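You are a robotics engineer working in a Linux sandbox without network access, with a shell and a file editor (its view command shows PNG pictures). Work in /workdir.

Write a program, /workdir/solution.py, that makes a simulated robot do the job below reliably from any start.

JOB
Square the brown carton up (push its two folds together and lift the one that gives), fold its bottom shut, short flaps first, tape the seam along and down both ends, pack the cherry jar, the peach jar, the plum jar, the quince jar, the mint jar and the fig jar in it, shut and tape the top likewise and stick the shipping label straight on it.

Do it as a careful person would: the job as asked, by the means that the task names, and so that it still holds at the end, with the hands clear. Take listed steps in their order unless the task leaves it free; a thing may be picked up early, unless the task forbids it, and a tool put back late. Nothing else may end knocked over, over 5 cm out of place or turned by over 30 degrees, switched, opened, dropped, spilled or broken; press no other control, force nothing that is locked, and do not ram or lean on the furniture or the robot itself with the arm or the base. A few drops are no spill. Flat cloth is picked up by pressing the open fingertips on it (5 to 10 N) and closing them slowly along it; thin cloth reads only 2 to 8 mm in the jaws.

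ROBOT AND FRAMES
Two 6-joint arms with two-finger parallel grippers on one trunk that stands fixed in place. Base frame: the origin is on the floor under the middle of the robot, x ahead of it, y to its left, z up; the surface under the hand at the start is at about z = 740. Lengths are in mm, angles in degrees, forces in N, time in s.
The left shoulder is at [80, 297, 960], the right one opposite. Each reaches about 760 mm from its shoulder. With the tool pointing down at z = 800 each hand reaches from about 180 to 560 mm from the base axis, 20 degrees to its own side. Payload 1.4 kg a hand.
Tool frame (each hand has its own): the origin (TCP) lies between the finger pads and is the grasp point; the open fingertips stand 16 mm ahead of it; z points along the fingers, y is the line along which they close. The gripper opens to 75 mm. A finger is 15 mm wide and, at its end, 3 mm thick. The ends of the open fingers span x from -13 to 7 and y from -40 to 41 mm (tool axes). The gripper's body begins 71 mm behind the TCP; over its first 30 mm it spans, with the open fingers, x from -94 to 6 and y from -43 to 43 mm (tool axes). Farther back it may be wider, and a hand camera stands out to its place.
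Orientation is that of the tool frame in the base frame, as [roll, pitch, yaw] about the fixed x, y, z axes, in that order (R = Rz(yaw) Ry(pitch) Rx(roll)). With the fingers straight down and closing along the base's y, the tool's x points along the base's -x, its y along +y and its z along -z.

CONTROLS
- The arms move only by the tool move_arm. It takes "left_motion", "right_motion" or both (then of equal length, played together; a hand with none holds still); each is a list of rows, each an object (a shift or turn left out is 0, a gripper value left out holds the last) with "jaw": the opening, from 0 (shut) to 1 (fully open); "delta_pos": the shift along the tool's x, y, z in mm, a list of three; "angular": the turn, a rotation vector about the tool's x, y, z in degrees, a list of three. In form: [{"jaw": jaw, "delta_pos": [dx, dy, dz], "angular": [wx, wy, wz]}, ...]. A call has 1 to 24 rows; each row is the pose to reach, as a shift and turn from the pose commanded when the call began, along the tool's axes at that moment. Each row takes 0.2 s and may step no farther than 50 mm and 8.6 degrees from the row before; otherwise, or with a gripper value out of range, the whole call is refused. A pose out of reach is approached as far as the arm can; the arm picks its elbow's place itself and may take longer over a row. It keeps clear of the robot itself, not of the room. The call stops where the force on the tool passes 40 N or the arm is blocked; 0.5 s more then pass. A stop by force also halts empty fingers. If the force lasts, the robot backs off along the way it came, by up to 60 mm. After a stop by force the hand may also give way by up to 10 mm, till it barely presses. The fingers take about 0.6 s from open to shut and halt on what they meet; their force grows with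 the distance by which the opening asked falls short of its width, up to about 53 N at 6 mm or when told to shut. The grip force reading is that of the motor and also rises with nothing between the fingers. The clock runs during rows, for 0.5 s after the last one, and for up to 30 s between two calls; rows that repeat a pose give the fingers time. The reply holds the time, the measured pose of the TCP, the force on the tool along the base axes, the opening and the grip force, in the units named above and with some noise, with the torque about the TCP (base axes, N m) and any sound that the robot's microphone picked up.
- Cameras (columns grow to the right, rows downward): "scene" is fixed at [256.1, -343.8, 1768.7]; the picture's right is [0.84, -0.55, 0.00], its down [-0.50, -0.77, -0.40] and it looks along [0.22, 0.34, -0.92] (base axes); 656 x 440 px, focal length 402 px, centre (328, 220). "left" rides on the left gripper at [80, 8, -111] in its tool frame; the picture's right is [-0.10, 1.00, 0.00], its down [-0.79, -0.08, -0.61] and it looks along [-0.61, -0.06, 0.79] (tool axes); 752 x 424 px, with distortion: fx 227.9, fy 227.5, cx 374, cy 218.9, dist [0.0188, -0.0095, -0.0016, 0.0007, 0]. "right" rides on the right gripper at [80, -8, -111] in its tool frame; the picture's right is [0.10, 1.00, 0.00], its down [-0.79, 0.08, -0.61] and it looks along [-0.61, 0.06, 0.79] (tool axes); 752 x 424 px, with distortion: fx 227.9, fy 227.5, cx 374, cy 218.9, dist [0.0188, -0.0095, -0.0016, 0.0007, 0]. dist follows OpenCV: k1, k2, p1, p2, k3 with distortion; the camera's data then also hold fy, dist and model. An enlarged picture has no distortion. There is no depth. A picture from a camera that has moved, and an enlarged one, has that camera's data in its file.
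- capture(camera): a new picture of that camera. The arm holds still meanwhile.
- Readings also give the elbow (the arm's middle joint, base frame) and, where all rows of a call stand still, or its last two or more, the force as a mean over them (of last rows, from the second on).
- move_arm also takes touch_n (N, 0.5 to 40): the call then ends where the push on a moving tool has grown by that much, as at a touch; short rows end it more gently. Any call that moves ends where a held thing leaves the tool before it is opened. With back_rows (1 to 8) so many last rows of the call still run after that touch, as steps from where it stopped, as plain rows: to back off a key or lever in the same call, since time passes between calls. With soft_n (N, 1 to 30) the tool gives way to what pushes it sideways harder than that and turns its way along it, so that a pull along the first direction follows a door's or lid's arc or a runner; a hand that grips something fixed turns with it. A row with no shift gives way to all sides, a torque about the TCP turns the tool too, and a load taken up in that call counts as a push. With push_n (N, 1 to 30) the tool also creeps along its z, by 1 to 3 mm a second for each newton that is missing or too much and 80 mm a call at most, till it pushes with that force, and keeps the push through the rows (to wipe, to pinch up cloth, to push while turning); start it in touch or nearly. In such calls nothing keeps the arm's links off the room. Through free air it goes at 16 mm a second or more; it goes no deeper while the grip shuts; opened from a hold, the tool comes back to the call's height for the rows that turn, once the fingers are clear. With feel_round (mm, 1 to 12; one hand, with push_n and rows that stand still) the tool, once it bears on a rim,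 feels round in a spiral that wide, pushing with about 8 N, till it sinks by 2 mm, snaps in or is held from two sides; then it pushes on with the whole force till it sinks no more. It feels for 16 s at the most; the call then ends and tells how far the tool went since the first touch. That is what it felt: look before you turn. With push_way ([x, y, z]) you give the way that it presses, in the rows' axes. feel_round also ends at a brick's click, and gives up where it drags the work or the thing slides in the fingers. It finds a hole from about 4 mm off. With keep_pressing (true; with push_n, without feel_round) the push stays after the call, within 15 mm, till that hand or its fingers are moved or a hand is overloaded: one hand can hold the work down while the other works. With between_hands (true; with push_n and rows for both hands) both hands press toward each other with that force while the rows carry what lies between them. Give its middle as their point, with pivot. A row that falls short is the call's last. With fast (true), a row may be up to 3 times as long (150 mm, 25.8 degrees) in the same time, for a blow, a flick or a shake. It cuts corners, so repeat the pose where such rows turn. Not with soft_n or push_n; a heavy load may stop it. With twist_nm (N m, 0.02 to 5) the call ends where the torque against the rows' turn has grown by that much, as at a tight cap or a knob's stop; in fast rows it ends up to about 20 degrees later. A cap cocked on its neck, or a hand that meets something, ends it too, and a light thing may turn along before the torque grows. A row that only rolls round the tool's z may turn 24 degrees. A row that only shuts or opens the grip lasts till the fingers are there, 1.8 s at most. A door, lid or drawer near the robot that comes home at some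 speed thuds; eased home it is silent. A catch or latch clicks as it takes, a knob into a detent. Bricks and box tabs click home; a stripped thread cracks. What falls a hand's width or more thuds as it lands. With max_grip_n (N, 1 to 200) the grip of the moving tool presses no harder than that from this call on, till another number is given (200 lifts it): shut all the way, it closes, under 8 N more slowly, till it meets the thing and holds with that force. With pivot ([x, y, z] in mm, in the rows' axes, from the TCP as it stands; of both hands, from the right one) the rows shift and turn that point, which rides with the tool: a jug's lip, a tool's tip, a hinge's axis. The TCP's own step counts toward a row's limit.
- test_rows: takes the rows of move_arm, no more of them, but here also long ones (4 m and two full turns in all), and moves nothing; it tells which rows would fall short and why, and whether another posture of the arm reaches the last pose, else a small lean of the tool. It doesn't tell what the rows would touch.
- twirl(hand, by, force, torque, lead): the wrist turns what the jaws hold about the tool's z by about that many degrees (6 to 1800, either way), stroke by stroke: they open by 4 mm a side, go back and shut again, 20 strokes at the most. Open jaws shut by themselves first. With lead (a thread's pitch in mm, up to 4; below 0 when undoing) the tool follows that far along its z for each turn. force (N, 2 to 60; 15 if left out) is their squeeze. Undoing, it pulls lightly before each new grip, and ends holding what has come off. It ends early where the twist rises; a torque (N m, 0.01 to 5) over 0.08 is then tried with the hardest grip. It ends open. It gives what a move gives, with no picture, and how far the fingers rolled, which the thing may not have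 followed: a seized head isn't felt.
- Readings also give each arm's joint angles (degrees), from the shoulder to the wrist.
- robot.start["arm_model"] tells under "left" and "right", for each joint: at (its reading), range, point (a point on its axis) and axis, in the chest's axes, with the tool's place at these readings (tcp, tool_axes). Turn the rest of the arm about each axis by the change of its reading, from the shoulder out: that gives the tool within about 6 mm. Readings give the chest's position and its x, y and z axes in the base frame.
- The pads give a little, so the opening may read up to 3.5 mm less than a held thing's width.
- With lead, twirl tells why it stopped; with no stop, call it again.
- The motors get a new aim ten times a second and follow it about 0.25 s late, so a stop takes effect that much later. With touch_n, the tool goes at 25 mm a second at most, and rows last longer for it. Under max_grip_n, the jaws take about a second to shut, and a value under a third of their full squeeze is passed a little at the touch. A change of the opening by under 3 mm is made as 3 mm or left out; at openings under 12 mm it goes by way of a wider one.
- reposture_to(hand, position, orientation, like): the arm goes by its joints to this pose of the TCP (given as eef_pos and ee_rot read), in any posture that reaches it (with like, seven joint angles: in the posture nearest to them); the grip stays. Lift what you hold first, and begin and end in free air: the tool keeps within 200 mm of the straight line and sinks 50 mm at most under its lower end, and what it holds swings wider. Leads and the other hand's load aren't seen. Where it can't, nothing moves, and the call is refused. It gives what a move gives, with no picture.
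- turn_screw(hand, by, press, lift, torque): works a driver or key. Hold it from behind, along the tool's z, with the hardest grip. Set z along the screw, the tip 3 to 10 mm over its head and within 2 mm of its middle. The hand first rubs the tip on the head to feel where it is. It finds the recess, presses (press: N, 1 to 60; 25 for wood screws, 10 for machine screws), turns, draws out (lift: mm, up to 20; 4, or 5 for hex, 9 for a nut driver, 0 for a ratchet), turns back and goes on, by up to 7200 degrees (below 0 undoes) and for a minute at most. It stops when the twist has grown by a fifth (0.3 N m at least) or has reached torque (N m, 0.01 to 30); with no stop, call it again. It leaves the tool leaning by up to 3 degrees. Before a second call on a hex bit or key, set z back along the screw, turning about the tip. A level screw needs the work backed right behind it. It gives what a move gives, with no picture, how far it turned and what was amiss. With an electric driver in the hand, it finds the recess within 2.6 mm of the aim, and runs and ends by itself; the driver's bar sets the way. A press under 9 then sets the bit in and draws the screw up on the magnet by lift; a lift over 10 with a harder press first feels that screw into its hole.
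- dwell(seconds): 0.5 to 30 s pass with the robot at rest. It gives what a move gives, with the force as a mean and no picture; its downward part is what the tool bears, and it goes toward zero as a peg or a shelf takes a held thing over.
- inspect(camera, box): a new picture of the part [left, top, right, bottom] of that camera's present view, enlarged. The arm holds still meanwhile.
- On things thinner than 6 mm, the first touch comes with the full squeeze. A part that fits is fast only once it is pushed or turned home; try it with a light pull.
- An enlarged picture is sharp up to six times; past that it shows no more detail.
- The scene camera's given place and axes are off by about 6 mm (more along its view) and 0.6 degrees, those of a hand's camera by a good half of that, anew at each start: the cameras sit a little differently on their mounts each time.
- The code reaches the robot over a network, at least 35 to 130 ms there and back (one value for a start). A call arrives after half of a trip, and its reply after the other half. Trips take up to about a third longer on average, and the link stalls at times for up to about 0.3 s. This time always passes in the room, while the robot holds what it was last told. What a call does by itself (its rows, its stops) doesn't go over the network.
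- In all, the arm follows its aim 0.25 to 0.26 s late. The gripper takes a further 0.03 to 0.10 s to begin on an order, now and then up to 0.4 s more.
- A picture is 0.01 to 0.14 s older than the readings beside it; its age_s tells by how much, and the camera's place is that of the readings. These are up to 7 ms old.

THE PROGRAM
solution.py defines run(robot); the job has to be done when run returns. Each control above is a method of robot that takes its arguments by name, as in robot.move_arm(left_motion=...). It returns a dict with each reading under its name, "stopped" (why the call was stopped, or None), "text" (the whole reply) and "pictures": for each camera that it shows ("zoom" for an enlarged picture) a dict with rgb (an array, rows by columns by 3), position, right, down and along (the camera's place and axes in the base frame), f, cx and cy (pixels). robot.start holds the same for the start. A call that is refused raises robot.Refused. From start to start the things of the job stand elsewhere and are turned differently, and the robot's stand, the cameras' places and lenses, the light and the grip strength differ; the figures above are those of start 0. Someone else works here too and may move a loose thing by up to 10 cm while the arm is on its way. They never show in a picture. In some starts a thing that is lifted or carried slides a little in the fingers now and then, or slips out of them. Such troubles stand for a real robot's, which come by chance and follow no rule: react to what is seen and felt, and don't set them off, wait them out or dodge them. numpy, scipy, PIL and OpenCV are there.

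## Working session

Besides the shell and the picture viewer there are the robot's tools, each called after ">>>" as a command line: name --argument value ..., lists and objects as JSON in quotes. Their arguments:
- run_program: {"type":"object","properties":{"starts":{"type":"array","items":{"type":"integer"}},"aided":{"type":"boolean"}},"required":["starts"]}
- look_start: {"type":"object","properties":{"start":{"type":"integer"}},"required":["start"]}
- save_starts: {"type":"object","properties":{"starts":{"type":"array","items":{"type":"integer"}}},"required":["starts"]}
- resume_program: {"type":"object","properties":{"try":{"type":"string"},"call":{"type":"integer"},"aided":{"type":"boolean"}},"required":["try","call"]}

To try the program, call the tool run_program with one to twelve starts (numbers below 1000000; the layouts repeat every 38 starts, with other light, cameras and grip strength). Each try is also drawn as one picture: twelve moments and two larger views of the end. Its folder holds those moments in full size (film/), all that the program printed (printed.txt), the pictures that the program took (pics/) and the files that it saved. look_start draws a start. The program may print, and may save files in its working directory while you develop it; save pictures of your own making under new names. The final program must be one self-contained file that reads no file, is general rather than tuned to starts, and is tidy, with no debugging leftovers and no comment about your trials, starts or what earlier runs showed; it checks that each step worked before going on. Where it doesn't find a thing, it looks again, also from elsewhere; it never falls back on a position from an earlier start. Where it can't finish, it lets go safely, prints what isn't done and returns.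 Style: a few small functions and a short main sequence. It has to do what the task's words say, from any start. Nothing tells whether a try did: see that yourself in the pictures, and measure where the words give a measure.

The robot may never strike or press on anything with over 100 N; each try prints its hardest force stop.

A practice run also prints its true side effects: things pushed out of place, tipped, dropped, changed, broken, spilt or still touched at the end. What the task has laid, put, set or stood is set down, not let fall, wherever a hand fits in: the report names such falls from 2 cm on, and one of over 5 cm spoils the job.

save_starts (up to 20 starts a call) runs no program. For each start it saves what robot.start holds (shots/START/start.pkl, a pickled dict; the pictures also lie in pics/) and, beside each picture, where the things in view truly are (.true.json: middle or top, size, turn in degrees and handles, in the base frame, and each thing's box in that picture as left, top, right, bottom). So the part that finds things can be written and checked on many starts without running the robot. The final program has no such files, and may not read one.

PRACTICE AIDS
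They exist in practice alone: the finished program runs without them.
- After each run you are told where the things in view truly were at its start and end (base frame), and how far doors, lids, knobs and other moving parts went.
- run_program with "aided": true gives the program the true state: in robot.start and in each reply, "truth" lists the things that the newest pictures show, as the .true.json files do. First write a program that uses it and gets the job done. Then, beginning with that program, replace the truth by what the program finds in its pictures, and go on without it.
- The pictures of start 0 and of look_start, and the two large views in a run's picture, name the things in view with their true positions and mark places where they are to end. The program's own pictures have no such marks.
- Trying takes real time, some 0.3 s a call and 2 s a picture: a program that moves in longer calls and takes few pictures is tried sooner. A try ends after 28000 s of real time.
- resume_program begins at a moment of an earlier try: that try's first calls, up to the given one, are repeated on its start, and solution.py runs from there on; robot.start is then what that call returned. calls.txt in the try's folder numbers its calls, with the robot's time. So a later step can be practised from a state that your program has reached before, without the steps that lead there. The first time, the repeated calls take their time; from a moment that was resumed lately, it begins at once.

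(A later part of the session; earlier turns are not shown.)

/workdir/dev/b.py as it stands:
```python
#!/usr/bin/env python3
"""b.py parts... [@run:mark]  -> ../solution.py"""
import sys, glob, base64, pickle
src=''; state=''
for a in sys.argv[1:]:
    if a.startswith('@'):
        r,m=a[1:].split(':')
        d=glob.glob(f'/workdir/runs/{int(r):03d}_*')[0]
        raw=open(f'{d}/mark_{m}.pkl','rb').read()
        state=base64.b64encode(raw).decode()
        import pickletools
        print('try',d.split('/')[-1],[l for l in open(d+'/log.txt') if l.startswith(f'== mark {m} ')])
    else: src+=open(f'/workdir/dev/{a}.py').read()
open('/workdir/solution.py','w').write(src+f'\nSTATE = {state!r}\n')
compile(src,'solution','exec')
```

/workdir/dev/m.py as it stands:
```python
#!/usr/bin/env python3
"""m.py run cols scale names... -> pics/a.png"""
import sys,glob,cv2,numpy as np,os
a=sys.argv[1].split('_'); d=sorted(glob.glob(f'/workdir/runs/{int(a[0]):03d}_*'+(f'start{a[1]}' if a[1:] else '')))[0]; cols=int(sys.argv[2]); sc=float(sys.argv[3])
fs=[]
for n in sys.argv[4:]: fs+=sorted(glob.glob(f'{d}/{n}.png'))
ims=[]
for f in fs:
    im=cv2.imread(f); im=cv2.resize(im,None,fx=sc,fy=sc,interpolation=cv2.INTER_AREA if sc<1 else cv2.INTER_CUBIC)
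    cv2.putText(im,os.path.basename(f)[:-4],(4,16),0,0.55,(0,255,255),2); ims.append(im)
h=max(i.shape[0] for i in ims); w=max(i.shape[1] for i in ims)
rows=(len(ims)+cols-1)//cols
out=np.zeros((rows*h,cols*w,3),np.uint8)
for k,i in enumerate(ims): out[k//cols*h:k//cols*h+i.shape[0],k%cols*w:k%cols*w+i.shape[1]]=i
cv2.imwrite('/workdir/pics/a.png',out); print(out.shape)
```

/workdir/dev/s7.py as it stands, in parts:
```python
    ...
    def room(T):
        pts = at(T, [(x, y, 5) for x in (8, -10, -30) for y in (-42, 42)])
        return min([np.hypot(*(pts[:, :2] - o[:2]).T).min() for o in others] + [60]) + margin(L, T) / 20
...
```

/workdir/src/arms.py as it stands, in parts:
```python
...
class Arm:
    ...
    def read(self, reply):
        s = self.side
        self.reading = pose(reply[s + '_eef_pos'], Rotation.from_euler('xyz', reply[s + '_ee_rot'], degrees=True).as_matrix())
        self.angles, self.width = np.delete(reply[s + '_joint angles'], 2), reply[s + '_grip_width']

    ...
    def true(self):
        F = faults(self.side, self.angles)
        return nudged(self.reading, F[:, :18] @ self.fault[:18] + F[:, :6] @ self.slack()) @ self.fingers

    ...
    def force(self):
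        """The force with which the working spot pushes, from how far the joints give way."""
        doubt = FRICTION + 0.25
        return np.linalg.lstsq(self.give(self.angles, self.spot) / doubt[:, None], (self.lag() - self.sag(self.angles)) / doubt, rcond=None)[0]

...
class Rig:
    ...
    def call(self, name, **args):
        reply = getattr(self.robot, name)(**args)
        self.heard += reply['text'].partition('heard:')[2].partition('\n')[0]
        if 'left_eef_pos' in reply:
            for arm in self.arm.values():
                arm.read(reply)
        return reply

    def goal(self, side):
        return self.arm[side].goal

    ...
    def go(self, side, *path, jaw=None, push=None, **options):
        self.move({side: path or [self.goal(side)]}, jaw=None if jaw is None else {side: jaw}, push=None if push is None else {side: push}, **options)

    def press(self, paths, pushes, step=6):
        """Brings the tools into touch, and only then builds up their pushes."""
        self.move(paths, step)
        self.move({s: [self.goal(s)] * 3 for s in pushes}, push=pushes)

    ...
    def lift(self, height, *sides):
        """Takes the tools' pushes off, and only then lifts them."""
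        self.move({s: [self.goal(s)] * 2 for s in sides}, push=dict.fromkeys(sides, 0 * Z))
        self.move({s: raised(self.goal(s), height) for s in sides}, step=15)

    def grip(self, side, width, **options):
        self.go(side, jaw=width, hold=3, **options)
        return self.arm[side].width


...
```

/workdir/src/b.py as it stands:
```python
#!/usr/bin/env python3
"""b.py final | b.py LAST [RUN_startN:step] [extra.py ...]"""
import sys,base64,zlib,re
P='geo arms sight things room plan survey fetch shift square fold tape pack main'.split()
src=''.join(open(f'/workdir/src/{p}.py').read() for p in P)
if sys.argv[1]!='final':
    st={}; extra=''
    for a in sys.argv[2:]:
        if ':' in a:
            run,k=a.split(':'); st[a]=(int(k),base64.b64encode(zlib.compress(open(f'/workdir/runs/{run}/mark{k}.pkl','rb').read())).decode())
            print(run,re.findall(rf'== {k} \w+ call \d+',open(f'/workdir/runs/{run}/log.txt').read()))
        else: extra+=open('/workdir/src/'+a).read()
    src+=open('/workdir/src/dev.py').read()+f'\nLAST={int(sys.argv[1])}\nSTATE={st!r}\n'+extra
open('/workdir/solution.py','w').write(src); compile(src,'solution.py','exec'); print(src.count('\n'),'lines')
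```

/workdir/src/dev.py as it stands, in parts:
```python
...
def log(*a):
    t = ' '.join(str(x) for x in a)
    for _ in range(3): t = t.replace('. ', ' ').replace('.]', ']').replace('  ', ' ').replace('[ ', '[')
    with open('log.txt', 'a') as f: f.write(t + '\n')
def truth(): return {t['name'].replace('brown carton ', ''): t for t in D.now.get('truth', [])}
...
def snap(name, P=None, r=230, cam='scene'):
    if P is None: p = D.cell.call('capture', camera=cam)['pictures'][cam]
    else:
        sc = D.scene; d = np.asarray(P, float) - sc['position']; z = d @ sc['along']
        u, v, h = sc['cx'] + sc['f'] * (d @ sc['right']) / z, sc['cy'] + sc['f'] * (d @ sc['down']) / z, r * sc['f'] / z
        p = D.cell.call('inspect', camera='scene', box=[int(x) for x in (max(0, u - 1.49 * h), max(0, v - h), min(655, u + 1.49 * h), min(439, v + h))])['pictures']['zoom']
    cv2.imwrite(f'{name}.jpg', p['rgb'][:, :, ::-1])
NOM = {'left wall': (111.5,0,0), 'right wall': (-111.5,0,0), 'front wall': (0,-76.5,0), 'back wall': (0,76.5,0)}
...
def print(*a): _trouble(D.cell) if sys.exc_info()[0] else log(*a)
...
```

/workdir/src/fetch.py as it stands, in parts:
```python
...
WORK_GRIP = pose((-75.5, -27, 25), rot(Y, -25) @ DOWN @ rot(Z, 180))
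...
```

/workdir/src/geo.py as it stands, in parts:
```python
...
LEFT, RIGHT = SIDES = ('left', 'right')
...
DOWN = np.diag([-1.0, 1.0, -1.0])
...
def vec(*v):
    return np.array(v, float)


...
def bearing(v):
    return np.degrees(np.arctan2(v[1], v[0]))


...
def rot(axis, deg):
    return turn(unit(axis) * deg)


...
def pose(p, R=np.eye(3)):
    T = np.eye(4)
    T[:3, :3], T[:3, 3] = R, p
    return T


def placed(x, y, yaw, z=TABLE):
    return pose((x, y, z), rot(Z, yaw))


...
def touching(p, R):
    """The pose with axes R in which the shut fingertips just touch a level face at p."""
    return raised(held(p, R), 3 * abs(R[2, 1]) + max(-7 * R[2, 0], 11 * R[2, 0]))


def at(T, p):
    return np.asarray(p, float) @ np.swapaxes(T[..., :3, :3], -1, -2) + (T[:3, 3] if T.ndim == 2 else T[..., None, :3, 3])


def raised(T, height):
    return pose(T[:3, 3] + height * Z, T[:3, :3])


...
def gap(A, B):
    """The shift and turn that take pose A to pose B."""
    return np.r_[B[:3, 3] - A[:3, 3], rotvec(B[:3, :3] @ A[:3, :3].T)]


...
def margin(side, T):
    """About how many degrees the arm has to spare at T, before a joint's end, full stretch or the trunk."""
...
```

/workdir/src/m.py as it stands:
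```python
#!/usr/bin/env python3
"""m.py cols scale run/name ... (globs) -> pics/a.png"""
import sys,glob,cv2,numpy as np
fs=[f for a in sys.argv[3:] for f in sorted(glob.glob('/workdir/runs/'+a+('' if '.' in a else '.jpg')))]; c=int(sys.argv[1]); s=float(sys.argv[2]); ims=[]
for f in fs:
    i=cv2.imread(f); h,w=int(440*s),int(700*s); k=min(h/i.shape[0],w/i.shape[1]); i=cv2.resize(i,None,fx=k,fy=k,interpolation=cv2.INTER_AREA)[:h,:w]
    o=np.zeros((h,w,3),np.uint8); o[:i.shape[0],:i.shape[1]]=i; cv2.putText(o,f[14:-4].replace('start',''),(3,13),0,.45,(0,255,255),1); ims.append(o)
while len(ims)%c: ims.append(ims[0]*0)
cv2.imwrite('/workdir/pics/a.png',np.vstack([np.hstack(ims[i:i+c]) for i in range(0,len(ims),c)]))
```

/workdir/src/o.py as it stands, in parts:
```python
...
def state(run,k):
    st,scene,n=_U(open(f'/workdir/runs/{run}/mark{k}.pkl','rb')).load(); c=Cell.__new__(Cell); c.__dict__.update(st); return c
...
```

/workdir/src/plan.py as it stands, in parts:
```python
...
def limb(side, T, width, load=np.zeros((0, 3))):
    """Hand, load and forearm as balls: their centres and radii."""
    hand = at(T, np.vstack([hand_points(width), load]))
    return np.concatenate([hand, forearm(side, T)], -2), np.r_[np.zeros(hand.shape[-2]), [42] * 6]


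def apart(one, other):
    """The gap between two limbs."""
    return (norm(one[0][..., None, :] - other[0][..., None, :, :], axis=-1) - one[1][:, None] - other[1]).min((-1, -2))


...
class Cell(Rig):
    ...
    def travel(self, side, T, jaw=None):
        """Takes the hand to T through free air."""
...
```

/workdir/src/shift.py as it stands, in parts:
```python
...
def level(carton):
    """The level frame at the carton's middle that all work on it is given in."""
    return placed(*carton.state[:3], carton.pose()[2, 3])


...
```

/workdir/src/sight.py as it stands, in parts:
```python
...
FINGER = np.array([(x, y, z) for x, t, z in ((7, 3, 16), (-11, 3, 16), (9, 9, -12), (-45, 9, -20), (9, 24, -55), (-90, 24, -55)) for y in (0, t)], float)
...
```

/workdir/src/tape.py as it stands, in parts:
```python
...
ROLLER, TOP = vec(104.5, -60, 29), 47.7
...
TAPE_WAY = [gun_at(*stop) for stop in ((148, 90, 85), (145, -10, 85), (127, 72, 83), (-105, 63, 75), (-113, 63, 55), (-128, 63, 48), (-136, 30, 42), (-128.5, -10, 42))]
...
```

>>> resume_program --try "085_start26" --call 89 --aided true

```text
start 26: the program ran to its end; ended at 340 s after 112 calls; force stops 0; side effects: none; picture: runs/089_start26/film.png
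truly, at the start (base frame, mm): brown carton middle [404.0, 137.0, 742.0], turned -6.0 degrees; cherry jar middle [219.0, 383.0, 770.0], turned -173.0 degrees; brown carton inside top [400.0, 97.0, 818.0], turned -6.0 degrees; peach jar middle [452.0, 282.0, 770.0], turned -17.0 degrees; plum jar middle [504.0, 387.0, 770.0], turned 65.0 degrees; quince jar middle [395.0, 496.0, 770.0], turned 178.0 degrees; mint jar middle [281.0, 467.0, 770.0], turned -178.0 degrees; fig jar middle [552.0, 299.0, 770.0], turned 111.0 degrees; shipping label middle [389.0, -399.0, 815.0], turned -102.0 degrees; brown carton left bottom flap middle [361.0, 61.0, 748.0], turned to 0.0 degrees (shut 90.0, open 0.0); brown carton left wall middle [369.0, 140.0, 748.0], turned to 2.0 degrees (shut 90.0, open 0.0); brown carton front bottom flap middle [396.0, 53.0, 742.0], turned to 0.0 degrees (shut 90.0, open 0.0); brown carton left top flap middle [377.0, 220.0, 748.0], turned to 0.0 degrees (shut 90.0, open 0.0); brown carton front top flap middle [413.0, 220.0, 742.0], turned to 0.0 degrees (shut 90.0, open 0.0); brown carton back bottom flap middle [545.0, 39.0, 751.0], turned to 0.0 degrees (shut 90.0, open 0.0); brown carton back wall middle [553.0, 122.0, 751.0], turned to 178.0 degrees (shut 90.0, open 0.0)
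truly, at the end (base frame, mm): brown carton middle [477.0, 117.0, 861.0], turned 132.0 degrees; cherry jar middle [219.0, 383.0, 770.0], turned -173.0 degrees; brown carton inside top [421.0, 65.0, 901.0], turned 132.0 degrees; peach jar middle [311.0, 534.0, 770.0], turned 28.0 degrees; plum jar middle [461.0, 433.0, 770.0], turned -2.0 degrees; quince jar middle [395.0, 496.0, 770.0], turned 178.0 degrees; mint jar middle [281.0, 467.0, 770.0], turned -178.0 degrees; fig jar middle [383.0, 578.0, 770.0], turned -162.0 degrees; shipping label middle [389.0, -399.0, 815.0], turned -102.0 degrees; brown carton right bottom flap middle [345.0, 148.0, 941.0], turned to -0.0 degrees (shut 90.0, open 0.0); brown carton right wall middle [345.0, 148.0, 861.0], turned to 89.6 degrees (shut 90.0, open 0.0); brown carton front bottom flap middle [477.0, 117.0, 945.0], turned to 0.1 degrees (shut 90.0, open 0.0); brown carton back bottom flap middle [353.0, 4.0, 943.0], turned to -21.9 degrees (shut 90.0, open 0.0); brown carton right top flap middle [345.0, 148.0, 782.0], turned to 0.1 degrees (shut 90.0, open 0.0); brown carton back wall middle [363.0, 14.0, 861.0], turned to 90.4 degrees (shut 90.0, open 0.0); brown carton left bottom flap middle [495.0, -17.0, 941.0], turned to 0.3 degrees (shut 90.0, open 0.0)
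truly, parts that move: brown carton left bottom flap turns from 90 (shut) to 0 (open) degrees: 0 at the start, 0 to 0.4 on the way, 0.3 at the end; brown carton left wall turns from 90 (shut) to 0 (open) degrees: 2 at the start, 2 to 135 on the way, 89.6 at the end; brown carton front bottom flap turns from 90 (shut) to 0 (open) degrees: 0 at the start, 0 to 0.1 on the way, 0.1 at the end; brown carton left top flap turns from 90 (shut) to 0 (open) degrees: 0 at the start, -0.6 to 0 on the way, -0.6 at the end; brown carton front top flap turns from 90 (shut) to 0 (open) degrees: 0 at the start, 0 to 0.5 on the way, 0.5 at the end; brown carton back bottom flap turns from 90 (shut) to 0 (open) degrees: 0 at the start, -42.6 to 0.8 on the way, -21.9 at the end; brown carton back wall turns from 90 (shut) to 0 (open) degrees: 178 at the start, 45 to 178 on the way, 90.4 at the end; brown carton back top flap turns from 90 (shut) to 0 (open) degrees: 0 at the start, -1.1 to 0.9 on the way, -1.1 at the end
```

```bash
cd /workdir/src && grep -v "^ at" /workdir/runs/089_start26/log.txt | sed -E 's/\| l \[[^]]*\] off/| l/' | cut -c1-200
```

```text
== 3 square_up call 89 t 0
 shift ['left', 'right'] to [435 160] 38 ease 18
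 [135] open_t:1459 bbf:-38 fw[427 170 747] | l [-2 -2 0] P[-1 -0 1] w0.0 | r [440 3 781] off [2 7 7] P[-4 -4 3] w2.6
 [137] open_t:1459 bbf:-39 fw[472 134 746] | l [-2 -2 1] P[-1 -0 1] w0.0 | r [411 -17 782] off [3 4 7] P[-2 -2 -0] w2.6
 [140] open_t:1463 bbf:-39 fw[472 133 746] | l [1 -1 0] P[0 -2 -2] w0.0 | r [411 -18 782] off [3 4 7] P[-1 -1 -1] w2.6
 [142] open_t:1463 bbf:-39 fw[472 133 746] | l [1 -3 1] P[0 -2 -9] w0.0 | r [411 -18 782] off [3 4 7] P[-1 -1 -1] w2.6
 [144] open_t:1465 bbf:-39 bw:177 lw:3 fw[473 144 749] | l [1 -3 0] P[0 -2 -10] w0.0 | r [408 -8 782] off [1 8 7] P[5 4 -6] w2.6
 [146] open_t:1466 bbf:-23 bw:176 lw:4 fw[462 149 756] | l [1 -3 1] P[0 -2 -10] w0.0 | r [400 -6 790] off [-3 7 -1] P[-2 2 5] w2.6
 [148] open_t:1466 bbf:-16 bw:173 lw:7 fw[461 149 760] | l [1 -3 1] P[0 -2 -9] w0.0 | r [396 -4 801] off [-4 3 -8] P[-2 2 3] w2.6
 [150] open_t:1466 bbf:-12 bw:167 lw:13 fw[460 148 761] | l [1 -3 1] P[0 -2 -9] w0.0 | r [396 2 823] off [-4 -1 -7] P[5 5 -1] w2.6
 [152] open_t:1467 bbf:-10 bw:143 lw:37 fw[459 148 757] | l [1 -3 1] P[-0 -3 -10] w0.0 | r [402 26 871] off [1 -2 7] P[2 5 -4] w2.6
 [154] open_t:1467 bbf:-9 bw:123 lw:57 rw:57 fw[460 148 755] | l [1 -3 1] P[-0 -3 -10] w0.0 | r [402 61 903] off [2 1 16] P[3 4 -7] w2.6
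 [156] open_t:1467 bbf:-18 bw:102 lw:78 fw[463 148 754] | l [1 -3 1] P[-0 -3 -10] w0.0 | r [404 104 927] off [2 8 20] P[3 5 -11] w2.6
 [158] open_t:1467 bbf:-28 bw:87 lw:93 fw[472 147 751] | l [1 -3 1] P[0 -2 -10] w0.0 | r [408 141 933] off [3 7 16] P[0 4 -9] w2.6
 [160] open_t:1467 bbf:-37 bw:64 lw:116 fw[481 115 749] | l [1 -3 1] P[0 -2 -10] w0.0 | r [412 171 922] off [4 -3 8] P[-1 3 -5] w2.6
 [162] open_t:1468 bbf:-39 bw:52 lw:128 fw[479 96 750] | l [1 -3 1] P[0 -2 -10] w0.0 | r [410 179 909] off [3 -7 -1] P[-2 1 -5] w2.7
 [164] open_t:1469 bbf:-40 bw:53 lw:127 fw[475 90 743] | l [3 2 -1] P[-2 1 1] w0.0 | r [403 179 900] off [-5 -7 -10] P[-0 1 -4] w2.6
 [166] open_t:1470 bbf:-40 bw:53 lw:127 fw[475 90 743] | l [2 1 -1] P[0 1 0] w0.0 | r [403 179 900] off [-5 -7 -10] P[-0 1 -4] w2.6
 [168] open_t:1470 bbf:-40 bw:53 lw:127 fw[475 90 743] | l [3 1 -0] P[-0 1 -1] w0.0 | r [403 179 900] off [-5 -7 -10] P[-0 1 -4] w2.6
 [170] open_t:1470 bbf:-40 bw:53 lw:127 fw[475 90 743] | l [2 -0 -0] P[0 1 0] w0.0 | r [402 179 900] off [-5 -7 -10] P[-0 1 -4] w2.6
 [172] open_t:1470 bbf:-40 bw:53 lw:127 fw[475 90 743] | l [1 1 1] P[1 1 -1] w0.0 | r [402 179 900] off [-5 -7 -10] P[-0 1 -4] w2.6
 [174] open_t:1470 bbf:-40 bw:53 lw:127 fw[475 90 743] | l [2 -1 2] P[1 1 -2] w0.0 | r [403 179 900] off [-5 -7 -11] P[-0 1 -4] w2.6
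 [176] open_t:1471 bbf:-41 bw:45 lw:135 fw[480 105 742] | l [1 1 2] P[1 1 -2] w0.0 | r [405 211 884] off [-2 -10 -9] P[-0 2 -6] w2.6
 [178] open_t:1471 bbf:-36 bw:45 lw:135 fw[490 124 742] | l [1 1 2] P[1 1 -2] w0.0 | r [416 234 877] off [9 -16 11] P[1 5 -14] w2.7
 [181] open_t:1473 bbf:-40 bw:45 lw:135 fw[485 120 742] | l [1 1 2] P[1 1 -2] w0.0 | r [407 217 883] off [-1 -3 -9] P[0 2 -4] w2.7
 [183] open_t:1473 bbf:-40 bw:57 lw:123 fw[481 113 744] | l [1 1 2] P[1 1 -2] w0.0 | r [406 185 905] off [-1 -1 -6] P[1 2 -3] w2.6
 [185] open_t:1473 bbf:-38 bw:73 lw:107 fw[482 113 744] | l [1 1 2] P[1 1 -2] w0.0 | r [411 147 923] off [3 -1 4] P[1 2 -3] w2.6
 [187] open_t:1473 bbf:-38 bw:78 lw:102 fw[482 113 745] | l [1 1 2] P[1 1 -2] w0.0 | r [412 135 927] off [5 0 7] P[0 2 -3] w2.6
 [201] s3 est [427 66 -48 90 -20 0 0 0] [90 -22 1 0 -0] true [420 66 861] az -48 up -1.00 bbf:-22 bw:90 fbf:0 lbf:0 rbf:-0 rtf:0 rw:90
== 4 end call 201 t 339
```

```bash
cd /workdir/src && sed -n '/== 10/,$p' /workdir/runs/085_start14/log.txt | cut -c1-260; sed -n 660,690p /workdir/runs/085_start14/calls.txt | tr '\n' ';'; ./m.py 3 0.6 '085_start14/s10' '085_start14/q673' '085_start14/tr4'
```

```text
== 10 fold_top_longs call 588 t 1208
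 shift ['left'] to [420 -60] -53 ease 7
 at [418 -54 -53] ease 7
 likelier (0, 2) 0 -400
 [632] s10 est [422 -57 -53 90 52 88 52 88] [90 54 88 54 86] true [425 -59 787] az -53 up 1.00 btf:52 bw:90 ftf:52 ltf:87 lw:90 rtf:87 rw:90
== 11 tape_seam call 632 t 1283
 at [422 -57 -53] ease 7
 gun in hand [-3.2 -2.7 0.5 -1.8] 0.84 rest pitch 0.3 [-132 -24 29]
 [654] heard: snap, rip, rip
 [668] heard: rip, snap, rip
 [670] heard: snap
 tape [124 -1 32]P6r2 [-85 -3 59]P8r4 [-127 6 -5]P6r2
 [675] heard: thud
 put tape gun r [484 -590 29] -> [485 -585 30] w 21.8
 gun in hand [1.5 0.3 -0.1 -0.3] 0.84 rest pitch -0.7 [-130 -29 29]
TROUBLE 2 the carton was not found see_carton:1066 < check_flaps:1561 < tape_seam:1702
 [693] | l [277 226 1068] off [-3 -3 -0] P[-1 0 0] w0.0 | r [282 -230 1069] off [2 -2 1] P[1 2 -1] w0.0
 [694] tr2 est [422 -57 -53 90 90 90 90 90] [90 90 90 90 90] true [400 98 787] az -41 up 1.00 btf:90 bw:90 ftf:90 lbf:90 ltf:90 lw:90 rtf:90
TROUBLE 3 the carton was not found see_carton:1066 < recover:1825
 [708] | l [275 230 1068] off [-4 1 -0] P[1 -1 -2] w0.0 | r [281 -229 1068] off [2 -0 0] P[-0 1 2] w0.0
 [709] tr3 est [422 -57 -53 90 90 90 90 90] [90 90 90 90 90] true [400 98 787] az -41 up 1.00 btf:90 bw:90 ftf:90 lbf:90 ltf:90 lw:90 rtf:90
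 shift ['left', 'right'] to [435 100] -38 ease 7
 [722] STOP ["right hand out of reach, approached as far as the arm can: row 20 (row 20: the arm would meet the robot's body; short by 6.0 mm and 3.0 degrees)"]
TROUBLE 4 a pose was out of reach check:322 < travel:929 < hug:1290 < bring:1341 < tape_seam:1691
 [724] | l [463 186 787] off [-0 -0 -0] P[-0 -0 0] w0.0 | r [324 1 800] off [-0 -0 -0] P[-1 -0 1] w0.0
 [725] tr4 est [384 98 -40 90 90 90 90 90] [91 99 88 90 91] true [400 98 787] az -41 up 1.00 bbf:90 btf:90 bw:90 fbf:90 ftf:90 ltf:90 rtf:90
FAILED Trouble('tape_seam') attempt:1837
 [725] | l [463 186 787] off [-0 -0 -0] P[-0 -0 0] w0.0 | r [324 1 800] off [-0 -0 -0] P[-1 -0 1] w0.0
 [726] fail est [384 98 -40 90 90 90 90 90] [91 99 88 90 91] true [400 98 787] az -41 up 1.00 bbf:90 btf:90 bw:90 fbf:90 ftf:90 ltf:90 rtf:90
660 1341.2 s move_arm;661 1342.8 s move_arm;662 1344.1 s move_arm;663 1349.6 s move_arm;664 1354.1 s move_arm;665 1355.3 s move_arm;666 1356.5 s move_arm;667 1357.6 s move_arm;668 1359.6 s move_arm;669 1360.9 s move_arm;670 1366.4 s move_arm;671 1367.6 s move_arm;672 1368.7 s move_arm;673 1370.0 s move_arm;674 1370.0 s inspect;675 1373.3 s move_arm;676 1380.9 s move_arm;677 1385.5 s move_arm;678 1385.6 s capture;679 1386.7 s move_arm;680 1388.1 s move_arm;681 1389.5 s move_arm;682 1391.0 s move_arm;683 1396.5 s move_arm;684 1401.9 s move_arm;685 1402.9 s move_arm;686 1403.0 s capture;687 1403.2 s capture;688 1407.2 s move_arm;689 1407.3 s capture;690 1409.8 s move_arm;
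```

View /workdir/pics/a.png

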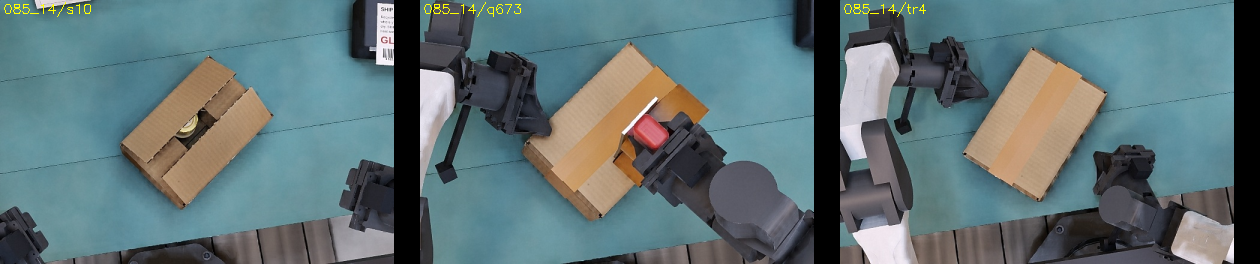

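```bash
cd /workdir/src && cat > x7.py <<'E'

TRIES=1
def tbox():
    t = truth()
    if 'brown carton' in t: t['front wall'] = t['brown carton']
    ks = [k for k in NOM if k in t]
    a = np.array([NOM[k] for k in ks], float); b = np.array([t[k]['pivot' if 'flap' in k else 'centre'] for k in ks])
    Rm = Rotation.align_vectors(b - b.mean(0), a - a.mean(0))[0].as_matrix()
    return pose(b.mean(0) - Rm @ a.mean(0), Rm)
def turn_over(cell):
    c = cell.room.carton; F0 = level(c); snap('a', vec(*c.state[:2], 830)); B0 = tbox(); F = F0
    for (x, y, ax, ay, f) in CASES:
        T = touching((x, y, TOP), rot(X, ax) @ rot(Y, ay) @ DOWN)
        cell.travel(LEFT, raised(F @ T, 30), jaw=0)
        cell.press({LEFT: F @ T}, {LEFT: -f * Z}); cell.call('dwell', seconds=3)
        for d in (4, -4, 0): cell.go(LEFT, push=F[:3, :3] @ (d, 0, -f))
        A = cell.arm[LEFT]; snap(f'p{D.n}', vec(*c.state[:2], 900), 130); B = tbox(); t = truth()
        tip = at(inv(F), at(A.true(), (0, 0, 16))); P = A.force(); fl = {k: round(v['now'], 1) for k, v in t.items() if 'now' in v and 'bottom' in k}
        cell.lift(14, LEFT); snap(f'q{D.n}', vec(*c.state[:2], 900), 130); B2 = tbox()
        log((x, y, ax, ay, f), 'tip', tip, 'P', P.round(), 'box pressed', gap(B0, B).round(1), 'lifted', gap(B0, B2).round(), list(fl.values()))
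        if B2[2, 3] - B0[2, 3] > 2:
            for h in (20, 20, 20, 20):
                cell.go(LEFT, raised(cell.goal(LEFT), h), step=8); snap(f'r{D.n}', vec(*c.state[:2], 900), 160); B2 = tbox(); log('     up', gap(B0, B2).round())
                if B2[2, 3] - B0[2, 3] < 2: break
            else: return
        F = B2 @ inv(B0) @ F0; c.state[:3] = *F[:2, 3], bearing(F[:3, 0]); F = level(c)
CASES = [(-50, 55, -52, -33, 18), (-80, 52, -52, -33, 18), (-80, 62, -52, -33, 12), (-50, 62, -52, -33, 18), (-80, 62, -42, -25, 18), (-80, 62, -52, -33, 18), (-80, 70, -52, -33, 18), (-92, 62, -52, -33, 18), (-50, 55, -52, -33, 26), (-50, 55, -30, -25, 26), (-80, 62, -52, -33, 26)]
E
./b.py 7 085_start35:7 x7.py
```

```text
085_start35 ['== 7 turn_over call 311']
1996 lines
```

>>> resume_program --try "085_start35" --call 311 --aided true

```text
start 35: the program ran to its end; ended at 646 s after 21 calls; force stops 0; side effects: post carton front bottom is still touched; picture: runs/090_start35/film.png
truly, at the start (base frame, mm): brown carton middle [426.0, 64.0, 742.0], turned -71.0 degrees; cherry jar middle [578.0, 305.0, 770.0], turned -104.0 degrees; brown carton inside top [389.0, 51.0, 818.0], turned -71.0 degrees; peach jar middle [342.0, 344.0, 770.0], turned 15.0 degrees; plum jar middle [462.0, 274.0, 770.0], turned -93.0 degrees; quince jar middle [594.0, 395.0, 770.0], turned 3.0 degrees; mint jar middle [627.0, 211.0, 770.0], turned -112.0 degrees; fig jar middle [382.0, 244.0, 770.0], turned -151.0 degrees; shipping label middle [552.0, -469.0, 815.0], turned -84.0 degrees; brown carton front bottom flap middle [347.0, 36.0, 742.0], turned to 0.0 degrees (shut 90.0, open 0.0); brown carton left bottom flap middle [339.0, 71.0, 748.0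], turned to 0.0 degrees (shut 90.0, open 0.0); brown carton back bottom flap middle [396.0, -106.0, 751.0], turned to 0.0 degrees (shut 90.0, open 0.0); brown carton left wall middle [415.0, 97.0, 748.0], turned to 2.0 degrees (shut 90.0, open 0.0); brown carton back wall middle [475.0, -78.0, 751.0], turned to 178.0 degrees (shut 90.0, open 0.0); brown carton left top flap middle [490.0, 123.0, 748.0], turned to 0.0 degrees (shut 90.0, open 0.0); brown carton front top flap middle [506.0, 91.0, 742.0], turned to 0.0 degrees (shut 90.0, open 0.0)
truly, at the end (base frame, mm): brown carton middle [433.0, 91.0, 941.0], turned 145.0 degrees; cherry jar middle [335.0, 503.0, 770.0], turned -52.0 degrees; brown carton inside top [403.0, 20.0, 979.0], turned 145.0 degrees; peach jar middle [342.0, 344.0, 770.0], turned 15.0 degrees; quince jar middle [441.0, 474.0, 770.0], turned -43.0 degrees; mint jar middle [394.0, 549.0, 770.0], turned -143.0 degrees; shipping label middle [552.0, -469.0, 815.0], turned -84.0 degrees; brown carton front bottom flap middle [426.0, 51.0, 984.0], turned to 90.3 degrees (shut 90.0, open 0.0); brown carton right bottom flap middle [348.0, 59.0, 1009.0], turned to 90.0 degrees (shut 90.0, open 0.0); brown carton right wall middle [305.0, 87.0, 985.0], turned to 90.0 degrees (shut 90.0, open 0.0); brown carton back bottom flap middle [383.0, -13.0, 986.0], turned to 90.0 degrees (shut 90.0, open 0.0); brown carton left bottom flap middle [459.0, -20.0, 954.0], turned to 90.0 degrees (shut 90.0, open 0.0); brown carton front top flap middle [406.0, 108.0, 864.0], turned to -0.9 degrees (shut 90.0, open 0.0); brown carton back wall middle [346.0, -36.0, 945.0], turned to 90.0 degrees (shut 90.0, open 0.0); brown carton right top flap middle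 [279.0, 103.0, 911.0], turned to 0.4 degrees (shut 90.0, open 0.0); brown carton left wall middle [474.0, -32.0, 900.0], turned to 90.0 degrees (shut 90.0, open 0.0)
truly, parts that move: brown carton front bottom flap turns from 90 (shut) to 0 (open) degrees: 0 at the start, 0 to 90.3 on the way, 90.3 at the end; brown carton left bottom flap turns from 90 (shut) to 0 (open) degrees: 0 at the start, 0 to 90 on the way, 90 at the end; brown carton back bottom flap turns from 90 (shut) to 0 (open) degrees: 0 at the start, 0 to 90.1 on the way, 90 at the end; brown carton left wall turns from 90 (shut) to 0 (open) degrees: 2 at the start, 2 to 90 on the way, 90 at the end; brown carton back wall turns from 90 (shut) to 0 (open) degrees: 178 at the start, 90 to 178 on the way, 90 at the end; brown carton left top flap turns from 90 (shut) to 0 (open) degrees: 0 at the start, 0 to 0 on the way, 0 at the end; brown carton front top flap turns from 90 (shut) to 0 (open) degrees: 0 at the start, -1.7 to 0 on the way, -0.9 at the end; brown carton right bottom flap turns from 90 (shut) to 0 (open) degrees: 90 at the start, 90 to 90 on the way, 90 at the end
```

```bash
cd /workdir/src; cat /workdir/runs/090_start35/log.txt | cut -c1-200
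```

```text
== 7 turn_over call 311 t 0
(-50, 55, -52, -33, 18) tip [-47.3 53 51.3] P [-0 2 -16] box pressed [-0.8 -1.9 0.1 -0 -0.2 0.1] lifted [-8 4 11 4 5 0] [90.3, 90.0, 90.1, 90.0]
 up [-15 9 24 9 12 0]
 up [-20 11 41 11 18 1]
 up [-19 11 62 12 18 1]
 up [-20 11 82 12 19 1]
 [332] s7 est [412 4 -36 90 90 90 90 90] [90 87 91 90 91] true [390 28 943] az -35 up -0.92 bbf:90 bw:90 fbf:90 ftf:-1 lbf:90 rbf:90 rw:90
== 8 end call 332 t 646
```

```bash
cd /workdir/src && ./m.py 3 0.62 '090_start35/p3*' '090_start35/q*' '090_start35/r*.jpg'; python3 -c "
from o import *
R=rot(X,-52)@rot(Y,-33)@DOWN; print(R.round(2)); T=touching((0,0,0),R); print(at(T,np.vstack([FINGER,FINGER*(1,-1,1)])).round(1))"
```

```text
[[-0.8  0.   0.5]
 [-0.4  0.6 -0.7]
 [-0.3 -0.8 -0.5]]
[[ -5.9  -3.    2.4]
 [ -5.9  -1.2   0. ]
 [  9.2   4.7   8.4]
 [  9.2   6.6   6. ]
 [-22.8  14.6  16.2]
 [-22.8  20.2   9.1]
 [ 18.1  43.1  38.4]
 [ 18.1  48.6  31.3]
 [-46.2  43.1  38.4]
 [-46.2  57.8  19.4]
 [ 36.8  85.5  71.5]
 [ 36.8 100.3  52.6]
 [ -5.9  -3.    2.4]
 [ -5.9  -4.9   4.7]
 [  9.2   4.7   8.4]
 [  9.2   2.9  10.8]
 [-22.8  14.6  16.2]
 [-22.8   9.1  23.2]
 [ 18.1  43.1  38.4]
 [ 18.1  37.6  45.5]
 [-46.2  43.1  38.4]
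 [-46.2  28.3  57.3]
 [ 36.8  85.5  71.5]
 [ 36.8  70.8  90.5]]
```

View /workdir/pics/a.png

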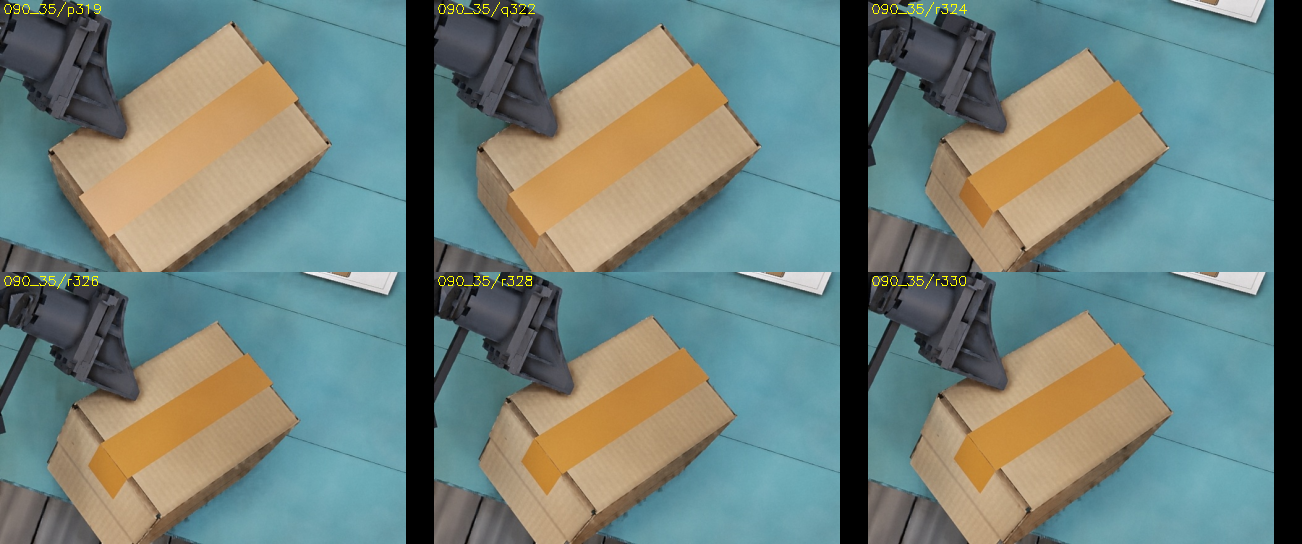

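```bash
cd /workdir/src && python3 - <<'E'
s=open('x7.py').read(); s=s[:s.index('def turn_over')]
s+='''def turn_over(cell):
    c = cell.room.carton; F0 = level(c); snap('a', vec(*c.state[:2], 830)); B0 = tbox(); F = F0
    def hangs():
        snap(f'q{D.n}', vec(*c.state[:2], 900), 130); return tbox()[2, 3] - B0[2, 3] > 2
    for (x, y, ax, ay, az, f) in CASES:
        R = rot(X, ax) @ rot(Y, ay) @ DOWN @ rot(Z, az); T = touching((x, y, TOP), R)
        cell.travel(LEFT, raised(F @ T, 30), jaw=0)
        cell.press({LEFT: F @ T}, {LEFT: -f * Z}); cell.call('dwell', seconds=2)
        for d in (4, -4, 0): cell.go(LEFT, push=F[:3, :3] @ (d, 0, -f))
        A = cell.arm[LEFT]; low = at(inv(F) @ A.true(), np.vstack([FINGER, FINGER * (1, -1, 1)]))[:, 2].min() - TOP; P = A.force()
        cell.lift(14, LEFT); h = hangs()
        log((x, y, ax, ay, az, f), 'xz %.2f low %.1f' % (R[2, 0], low), 'P', P.round(), 'HANGS' if h else '')
        if h:
            cell.go(LEFT, F @ raised(T, 1), step=6)
            U = touching((x, y, TOP), rot(Y, -20) @ DOWN)
            cell.go(LEFT, F @ raised(U, 1), step=6); cell.lift(14, LEFT); h = hangs(); log('    upright', h)
        if h:
            cell.go(LEFT, F @ raised(U, 1), step=6); cell.grip(LEFT, 20); cell.lift(14, LEFT); h = hangs(); log('    opened', h)
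        if h: return
        B2 = tbox(); F = B2 @ inv(B0) @ F0; c.state[:3] = *F[:2, 3], bearing(F[:3, 0]); F = level(c)
CASES = [(-80, 55, -30, -25, 0, 18), (-80, 55, -52, -33, 0, 10), (-80, 55, -52, -33, -23, 18), (-80, 55, -40, -25, -26, 18), (-80, 55, -40, -25, 0, 18), (-80, 55, -52, -33, -23, 25), (-80, 55, -52, -33, 0, 14), (-80, 55, -30, -25, 0, 25), (-80, 55, -52, -33, 0, 18), (-80, 55, -52, -33, -40, 18)]
'''
open('x7.py','w').write(s)
E
python3 -c "
from o import *
for az in (23,-23): print((rot(X,-52)@rot(Y,-33)@DOWN@rot(Z,az))[2].round(2)*100)
F=placed(412,4,-36,861)
for ax,ay,az in ((-52,-33,0),(-52,-33,-23),(-52,-33,23),(-40,-25,0),(-40,-25,-26),(-45,-25,-23),(-30,-25,0),(-45,-10,0),(-55,-10,0)):
    T=touching((-80,58,TOP),rot(X,ax)@rot(Y,ay)@DOWN@rot(Z,az)); print(ax,ay,az,round(float(margin(LEFT,F@T))),[round(float(apart(limb(LEFT,F@T,0),limb(RIGHT,F@G@WORK_GRIP,22)))) for G in TAPE_WAY[2:]])
"; ./b.py 7 085_start35:7 x7.py
```

```text
[-62. -59. -52.]
[ -0. -86. -52.]
-52 -33 0 31 [220, 117, 81, 81, 83, 63]
-52 -33 -23 31 [242, 124, 85, 80, 56, 41]
-52 -33 23 32 [217, 103, 79, 75, 80, 101]
-40 -25 0 44 [190, 98, 71, 70, 77, 63]
-40 -25 -26 42 [215, 107, 73, 64, 49, 38]
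-45 -25 -23 38 [218, 114, 82, 73, 59, 45]
-30 -25 0 44 [180, 82, 65, 61, 67, 52]
-45 -10 0 15 [175, 95, 68, 67, 74, 91]
-55 -10 0 7 [188, 103, 79, 76, 85, 98]
085_start35 ['== 7 turn_over call 311']
1999 lines
```

>>> resume_program --try "085_start35" --call 311 --aided true

```text
start 35: the program ran to its end; ended at 757 s after 102 calls; force stops 0; side effects: none; picture: runs/091_start35/film.png
truly, at the start (base frame, mm): brown carton middle [426.0, 64.0, 742.0], turned -71.0 degrees; cherry jar middle [578.0, 305.0, 770.0], turned -104.0 degrees; brown carton inside top [389.0, 51.0, 818.0], turned -71.0 degrees; peach jar middle [342.0, 344.0, 770.0], turned 15.0 degrees; plum jar middle [462.0, 274.0, 770.0], turned -93.0 degrees; quince jar middle [594.0, 395.0, 770.0], turned 3.0 degrees; mint jar middle [627.0, 211.0, 770.0], turned -112.0 degrees; fig jar middle [382.0, 244.0, 770.0], turned -151.0 degrees; shipping label middle [552.0, -469.0, 815.0], turned -84.0 degrees; brown carton front bottom flap middle [347.0, 36.0, 742.0], turned to 0.0 degrees (shut 90.0, open 0.0); brown carton left bottom flap middle [339.0, 71.0, 748.0], turned to 0.0 degrees (shut 90.0, open 0.0); brown carton back bottom flap middle [396.0, -106.0, 751.0], turned to 0.0 degrees (shut 90.0, open 0.0); brown carton left wall middle [415.0, 97.0, 748.0], turned to 2.0 degrees (shut 90.0, open 0.0); brown carton back wall middle [475.0, -78.0, 751.0], turned to 178.0 degrees (shut 90.0, open 0.0); brown carton left top flap middle [490.0, 123.0, 748.0], turned to 0.0 degrees (shut 90.0, open 0.0); brown carton front top flap middle [506.0, 91.0, 742.0], turned to 0.0 degrees (shut 90.0, open 0.0)
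truly, at the end (base frame, mm): brown carton middle [455.0, 74.0, 861.0], turned 145.0 degrees; cherry jar middle [335.0, 503.0, 770.0], turned -52.0 degrees; brown carton inside top [411.0, 12.0, 901.0], turned 145.0 degrees; peach jar middle [342.0, 344.0, 770.0], turned 15.0 degrees; plum jar middle [355.0, 425.0, 770.0], turned -124.0 degrees; quince jar middle [441.0, 474.0, 770.0], turned -43.0 degrees; mint jar middle [394.0, 549.0, 770.0], turned -143.0 degrees; fig jar middle [461.0, 408.0, 770.0], turned -62.0 degrees; shipping label middle [552.0, -469.0, 815.0], turned -84.0 degrees; brown carton right bottom flap middle [351.0, 54.0, 903.0], turned to 90.0 degrees (shut 90.0, open 0.0); brown carton front bottom flap middle [433.0, 43.0, 907.0], turned to 90.3 degrees (shut 90.0, open 0.0); brown carton right wall middle [320.0, 76.0, 861.0], turned to 89.9 degrees (shut 90.0, open 0.0); brown carton back bottom flap middle [388.0, -20.0, 907.0], turned to 89.6 degrees (shut 90.0, open 0.0); brown carton right top flap middle [320.0, 76.0, 782.0], turned to 0.4 degrees (shut 90.0, open 0.0); brown carton left bottom flap middle [471.0, -31.0, 903.0], turned to 90.0 degrees (shut 90.0, open 0.0); brown carton back wall middle [366.0, -51.0, 861.0], turned to 90.1 degrees (shut 90.0, open 0.0)
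truly, parts that move: brown carton front bottom flap turns from 90 (shut) to 0 (open) degrees: 0 at the start, 0 to 90.3 on the way, 90.3 at the end; brown carton left bottom flap turns from 90 (shut) to 0 (open) degrees: 0 at the start, 0 to 90 on the way, 90 at the end; brown carton back bottom flap turns from 90 (shut) to 0 (open) degrees: 0 at the start, 0 to 90.1 on the way, 89.6 at the end; brown carton left wall turns from 90 (shut) to 0 (open) degrees: 2 at the start, 2 to 2 on the way, 2 at the end; brown carton back wall turns from 90 (shut) to 0 (open) degrees: 178 at the start, 90 to 178 on the way, 90.1 at the end; brown carton left top flap turns from 90 (shut) to 0 (open) degrees: 0 at the start, 0 to 0 on the way, 0 at the end; brown carton front top flap turns from 90 (shut) to 0 (open) degrees: 0 at the start, -5.2 to 0 on the way, -0.7 at the end; brown carton right bottom flap turns from 90 (shut) to 0 (open) degrees: 90 at the start, 90 to 90 on the way, 90 at the end
```

```bash
cd /workdir/src; cat /workdir/runs/091_start35/log.txt | cut -c1-200
```

```text
== 7 turn_over call 311 t 0
(-80, 55, -30, -25, 0, 18) xz -0.37 low -0.3 P [1 1 -17] 
(-80, 55, -52, -33, 0, 10) xz -0.34 low 1.0 P [0 1 -9] 
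(-80, 55, -52, -33, -23, 18) xz -0.00 low -0.5 P [-0 0 -17] 
(-80, 55, -40, -25, -26, 18) xz -0.01 low -0.9 P [1 1 -20] 
(-80, 55, -40, -25, 0, 18) xz -0.32 low -1.3 P [1 2 -19] 
(-80, 55, -52, -33, -23, 25) xz -0.00 low -1.9 P [-0 2 -23] 
(-80, 55, -52, -33, 0, 14) xz -0.34 low -0.7 P [1 1 -16] 
(-80, 55, -30, -25, 0, 25) xz -0.37 low -6.3 P [2 3 -23] 
(-80, 55, -52, -33, 0, 18) xz -0.34 low -0.9 P [0 3 -15] 
(-80, 55, -52, -33, -40, 18) xz 0.25 low -4.5 P [0 2 -16] 
 [413] s7 est [413 -1 -36 90 90 90 90 90] [90 87 91 90 91] true [411 12 861] az -36 up -1.00 bbf:90 bw:90 fbf:90 lbf:90 rbf:90 rtf:0 rw:90
== 8 end call 413 t 756
```

```bash
cd /workdir/src && python3 - <<'E'
s=open('x7.py').read()
s=s[:s.index('CASES = ')]+"CASES = [(-50, 55, -52, -33, 0, 18)] + [(x, y, ax, ay, 0, 18) for ax, ay in ((-30, -25), (-52, -33)) for x, y in ((-50, 55), (-80, 62), (-65, 58), (-35, 55), (-50, 62), (-72, 66), (-58, 50), (-88, 60))]\n"
s=s.replace("        if h: return\n", '''        if h:
            cell.go(LEFT, F @ raised(U, 1), step=6); cell.grip(LEFT, 0); cell.go(LEFT, F @ raised(pose((0, 0, 0)) @ touching((x, y, TOP), rot(X, 25) @ rot(Y, -20) @ DOWN), 1), step=6); cell.lift(14, LEFT); h = hangs(); log('    other way', h)
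        if h: return
''')
open('x7.py','w').write(s)
E
./b.py 7 085_start35:7 x7.py
```

```text
085_start35 ['== 7 turn_over call 311']
2001 lines
```

>>> resume_program --try "085_start35" --call 311 --aided true

```text
start 35: the program ran to its end; ended at 894 s after 212 calls; force stops 0; side effects: none; picture: runs/092_start35/film.png
truly, at the start (base frame, mm): brown carton middle [426.0, 64.0, 742.0], turned -71.0 degrees; cherry jar middle [578.0, 305.0, 770.0], turned -104.0 degrees; brown carton inside top [389.0, 51.0, 818.0], turned -71.0 degrees; peach jar middle [342.0, 344.0, 770.0], turned 15.0 degrees; plum jar middle [462.0, 274.0, 770.0], turned -93.0 degrees; quince jar middle [594.0, 395.0, 770.0], turned 3.0 degrees; mint jar middle [627.0, 211.0, 770.0], turned -112.0 degrees; fig jar middle [382.0, 244.0, 770.0], turned -151.0 degrees; shipping label middle [552.0, -469.0, 815.0], turned -84.0 degrees; brown carton front bottom flap middle [347.0, 36.0, 742.0], turned to 0.0 degrees (shut 90.0, open 0.0); brown carton left bottom flap middle [339.0, 71.0, 748.0], turned to 0.0 degrees (shut 90.0, open 0.0); brown carton back bottom flap middle [396.0, -106.0, 751.0], turned to 0.0 degrees (shut 90.0, open 0.0); brown carton left wall middle [415.0, 97.0, 748.0], turned to 2.0 degrees (shut 90.0, open 0.0); brown carton back wall middle [475.0, -78.0, 751.0], turned to 178.0 degrees (shut 90.0, open 0.0); brown carton left top flap middle [490.0, 123.0, 748.0], turned to 0.0 degrees (shut 90.0, open 0.0); brown carton front top flap middle [506.0, 91.0, 742.0], turned to 0.0 degrees (shut 90.0, open 0.0)
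truly, at the end (base frame, mm): brown carton middle [458.0, 72.0, 861.0], turned 134.0 degrees; cherry jar middle [335.0, 503.0, 770.0], turned -52.0 degrees; brown carton inside top [403.0, 18.0, 901.0], turned 134.0 degrees; peach jar middle [342.0, 344.0, 770.0], turned 15.0 degrees; plum jar middle [355.0, 425.0, 770.0], turned -124.0 degrees; quince jar middle [441.0, 474.0, 770.0], turned -43.0 degrees; mint jar middle [394.0, 549.0, 770.0], turned -143.0 degrees; fig jar middle [461.0, 408.0, 770.0], turned -62.0 degrees; shipping label middle [552.0, -469.0, 815.0], turned -84.0 degrees; brown carton right bottom flap middle [352.0, 71.0, 903.0], turned to 89.9 degrees (shut 90.0, open 0.0); brown carton right wall middle [325.0, 98.0, 861.0], turned to 89.8 degrees (shut 90.0, open 0.0); brown carton front bottom flap middle [431.0, 45.0, 907.0], turned to 90.2 degrees (shut 90.0, open 0.0); brown carton back bottom flap middle [376.0, -9.0, 908.0], turned to 88.8 degrees (shut 90.0, open 0.0); brown carton right top flap middle [325.0, 98.0, 782.0], turned to 0.4 degrees (shut 90.0, open 0.0); brown carton back wall middle [348.0, -35.0, 861.0], turned to 90.2 degrees (shut 90.0, open 0.0); brown carton left bottom flap middle [455.0, -34.0, 903.0], turned to 89.9 degrees (shut 90.0, open 0.0)
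truly, parts that move: brown carton front bottom flap turns from 90 (shut) to 0 (open) degrees: 0 at the start, 0 to 90.3 on the way, 90.2 at the end; brown carton left bottom flap turns from 90 (shut) to 0 (open) degrees: 0 at the start, 0 to 90 on the way, 89.9 at the end; brown carton back bottom flap turns from 90 (shut) to 0 (open) degrees: 0 at the start, 0 to 90.1 on the way, 88.8 at the end; brown carton left wall turns from 90 (shut) to 0 (open) degrees: 2 at the start, 2 to 2 on the way, 2 at the end; brown carton back wall turns from 90 (shut) to 0 (open) degrees: 178 at the start, 90 to 178 on the way, 90.2 at the end; brown carton left top flap turns from 90 (shut) to 0 (open) degrees: 0 at the start, 0 to 0 on the way, 0 at the end; brown carton front top flap turns from 90 (shut) to 0 (open) degrees: 0 at the start, -5 to 1.7 on the way, -0 at the end; brown carton right bottom flap turns from 90 (shut) to 0 (open) degrees: 90 at the start, 89.9 to 90 on the way, 89.9 at the end
```

```bash
cd /workdir/src; cat /workdir/runs/092_start35/log.txt | cut -c1-200
```

```text
== 7 turn_over call 311 t 0
(-50, 55, -52, -33, 0, 18) xz -0.34 low -1.3 P [-0 2 -16] HANGS
 upright False
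(-50, 55, -30, -25, 0, 18) xz -0.37 low -0.4 P [1 2 -17] 
(-80, 62, -30, -25, 0, 18) xz -0.37 low -0.2 P [1 1 -17] 
(-65, 58, -30, -25, 0, 18) xz -0.37 low -0.7 P [1 -0 -20] 
(-35, 55, -30, -25, 0, 18) xz -0.37 low -1.4 P [1 -0 -20] 
(-50, 62, -30, -25, 0, 18) xz -0.37 low -1.3 P [1 -0 -19] 
(-72, 66, -30, -25, 0, 18) xz -0.37 low -0.2 P [1 -0 -18] 
(-58, 50, -30, -25, 0, 18) xz -0.37 low -1.6 P [1 -0 -20] 
(-88, 60, -30, -25, 0, 18) xz -0.37 low -0.1 P [1 -0 -19] 
(-50, 55, -52, -33, 0, 18) xz -0.34 low -1.1 P [-0 2 -16] HANGS
 upright False
(-80, 62, -52, -33, 0, 18) xz -0.34 low -1.3 P [1 1 -17] HANGS
 upright False
(-65, 58, -52, -33, 0, 18) xz -0.34 low -1.0 P [0 1 -17] HANGS
 upright False
(-35, 55, -52, -33, 0, 18) xz -0.34 low -1.1 P [0 1 -16] HANGS
 upright False
(-50, 62, -52, -33, 0, 18) xz -0.34 low -1.2 P [1 1 -17] HANGS
 upright False
(-72, 66, -52, -33, 0, 18) xz -0.34 low -0.8 P [1 2 -16] HANGS
 upright False
(-58, 50, -52, -33, 0, 18) xz -0.34 low -0.7 P [1 2 -17] 
(-88, 60, -52, -33, 0, 18) xz -0.34 low -1.3 P [1 3 -16] HANGS
 upright False
 [523] s7 est [403 5 -46 90 90 90 90 90] [90 87 91 90 91] true [403 18 861] az -46 up -1.00 bbf:89 bw:90 fbf:90 lbf:90 rbf:90 rtf:0 rw:90
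== 8 end call 523 t 894
```

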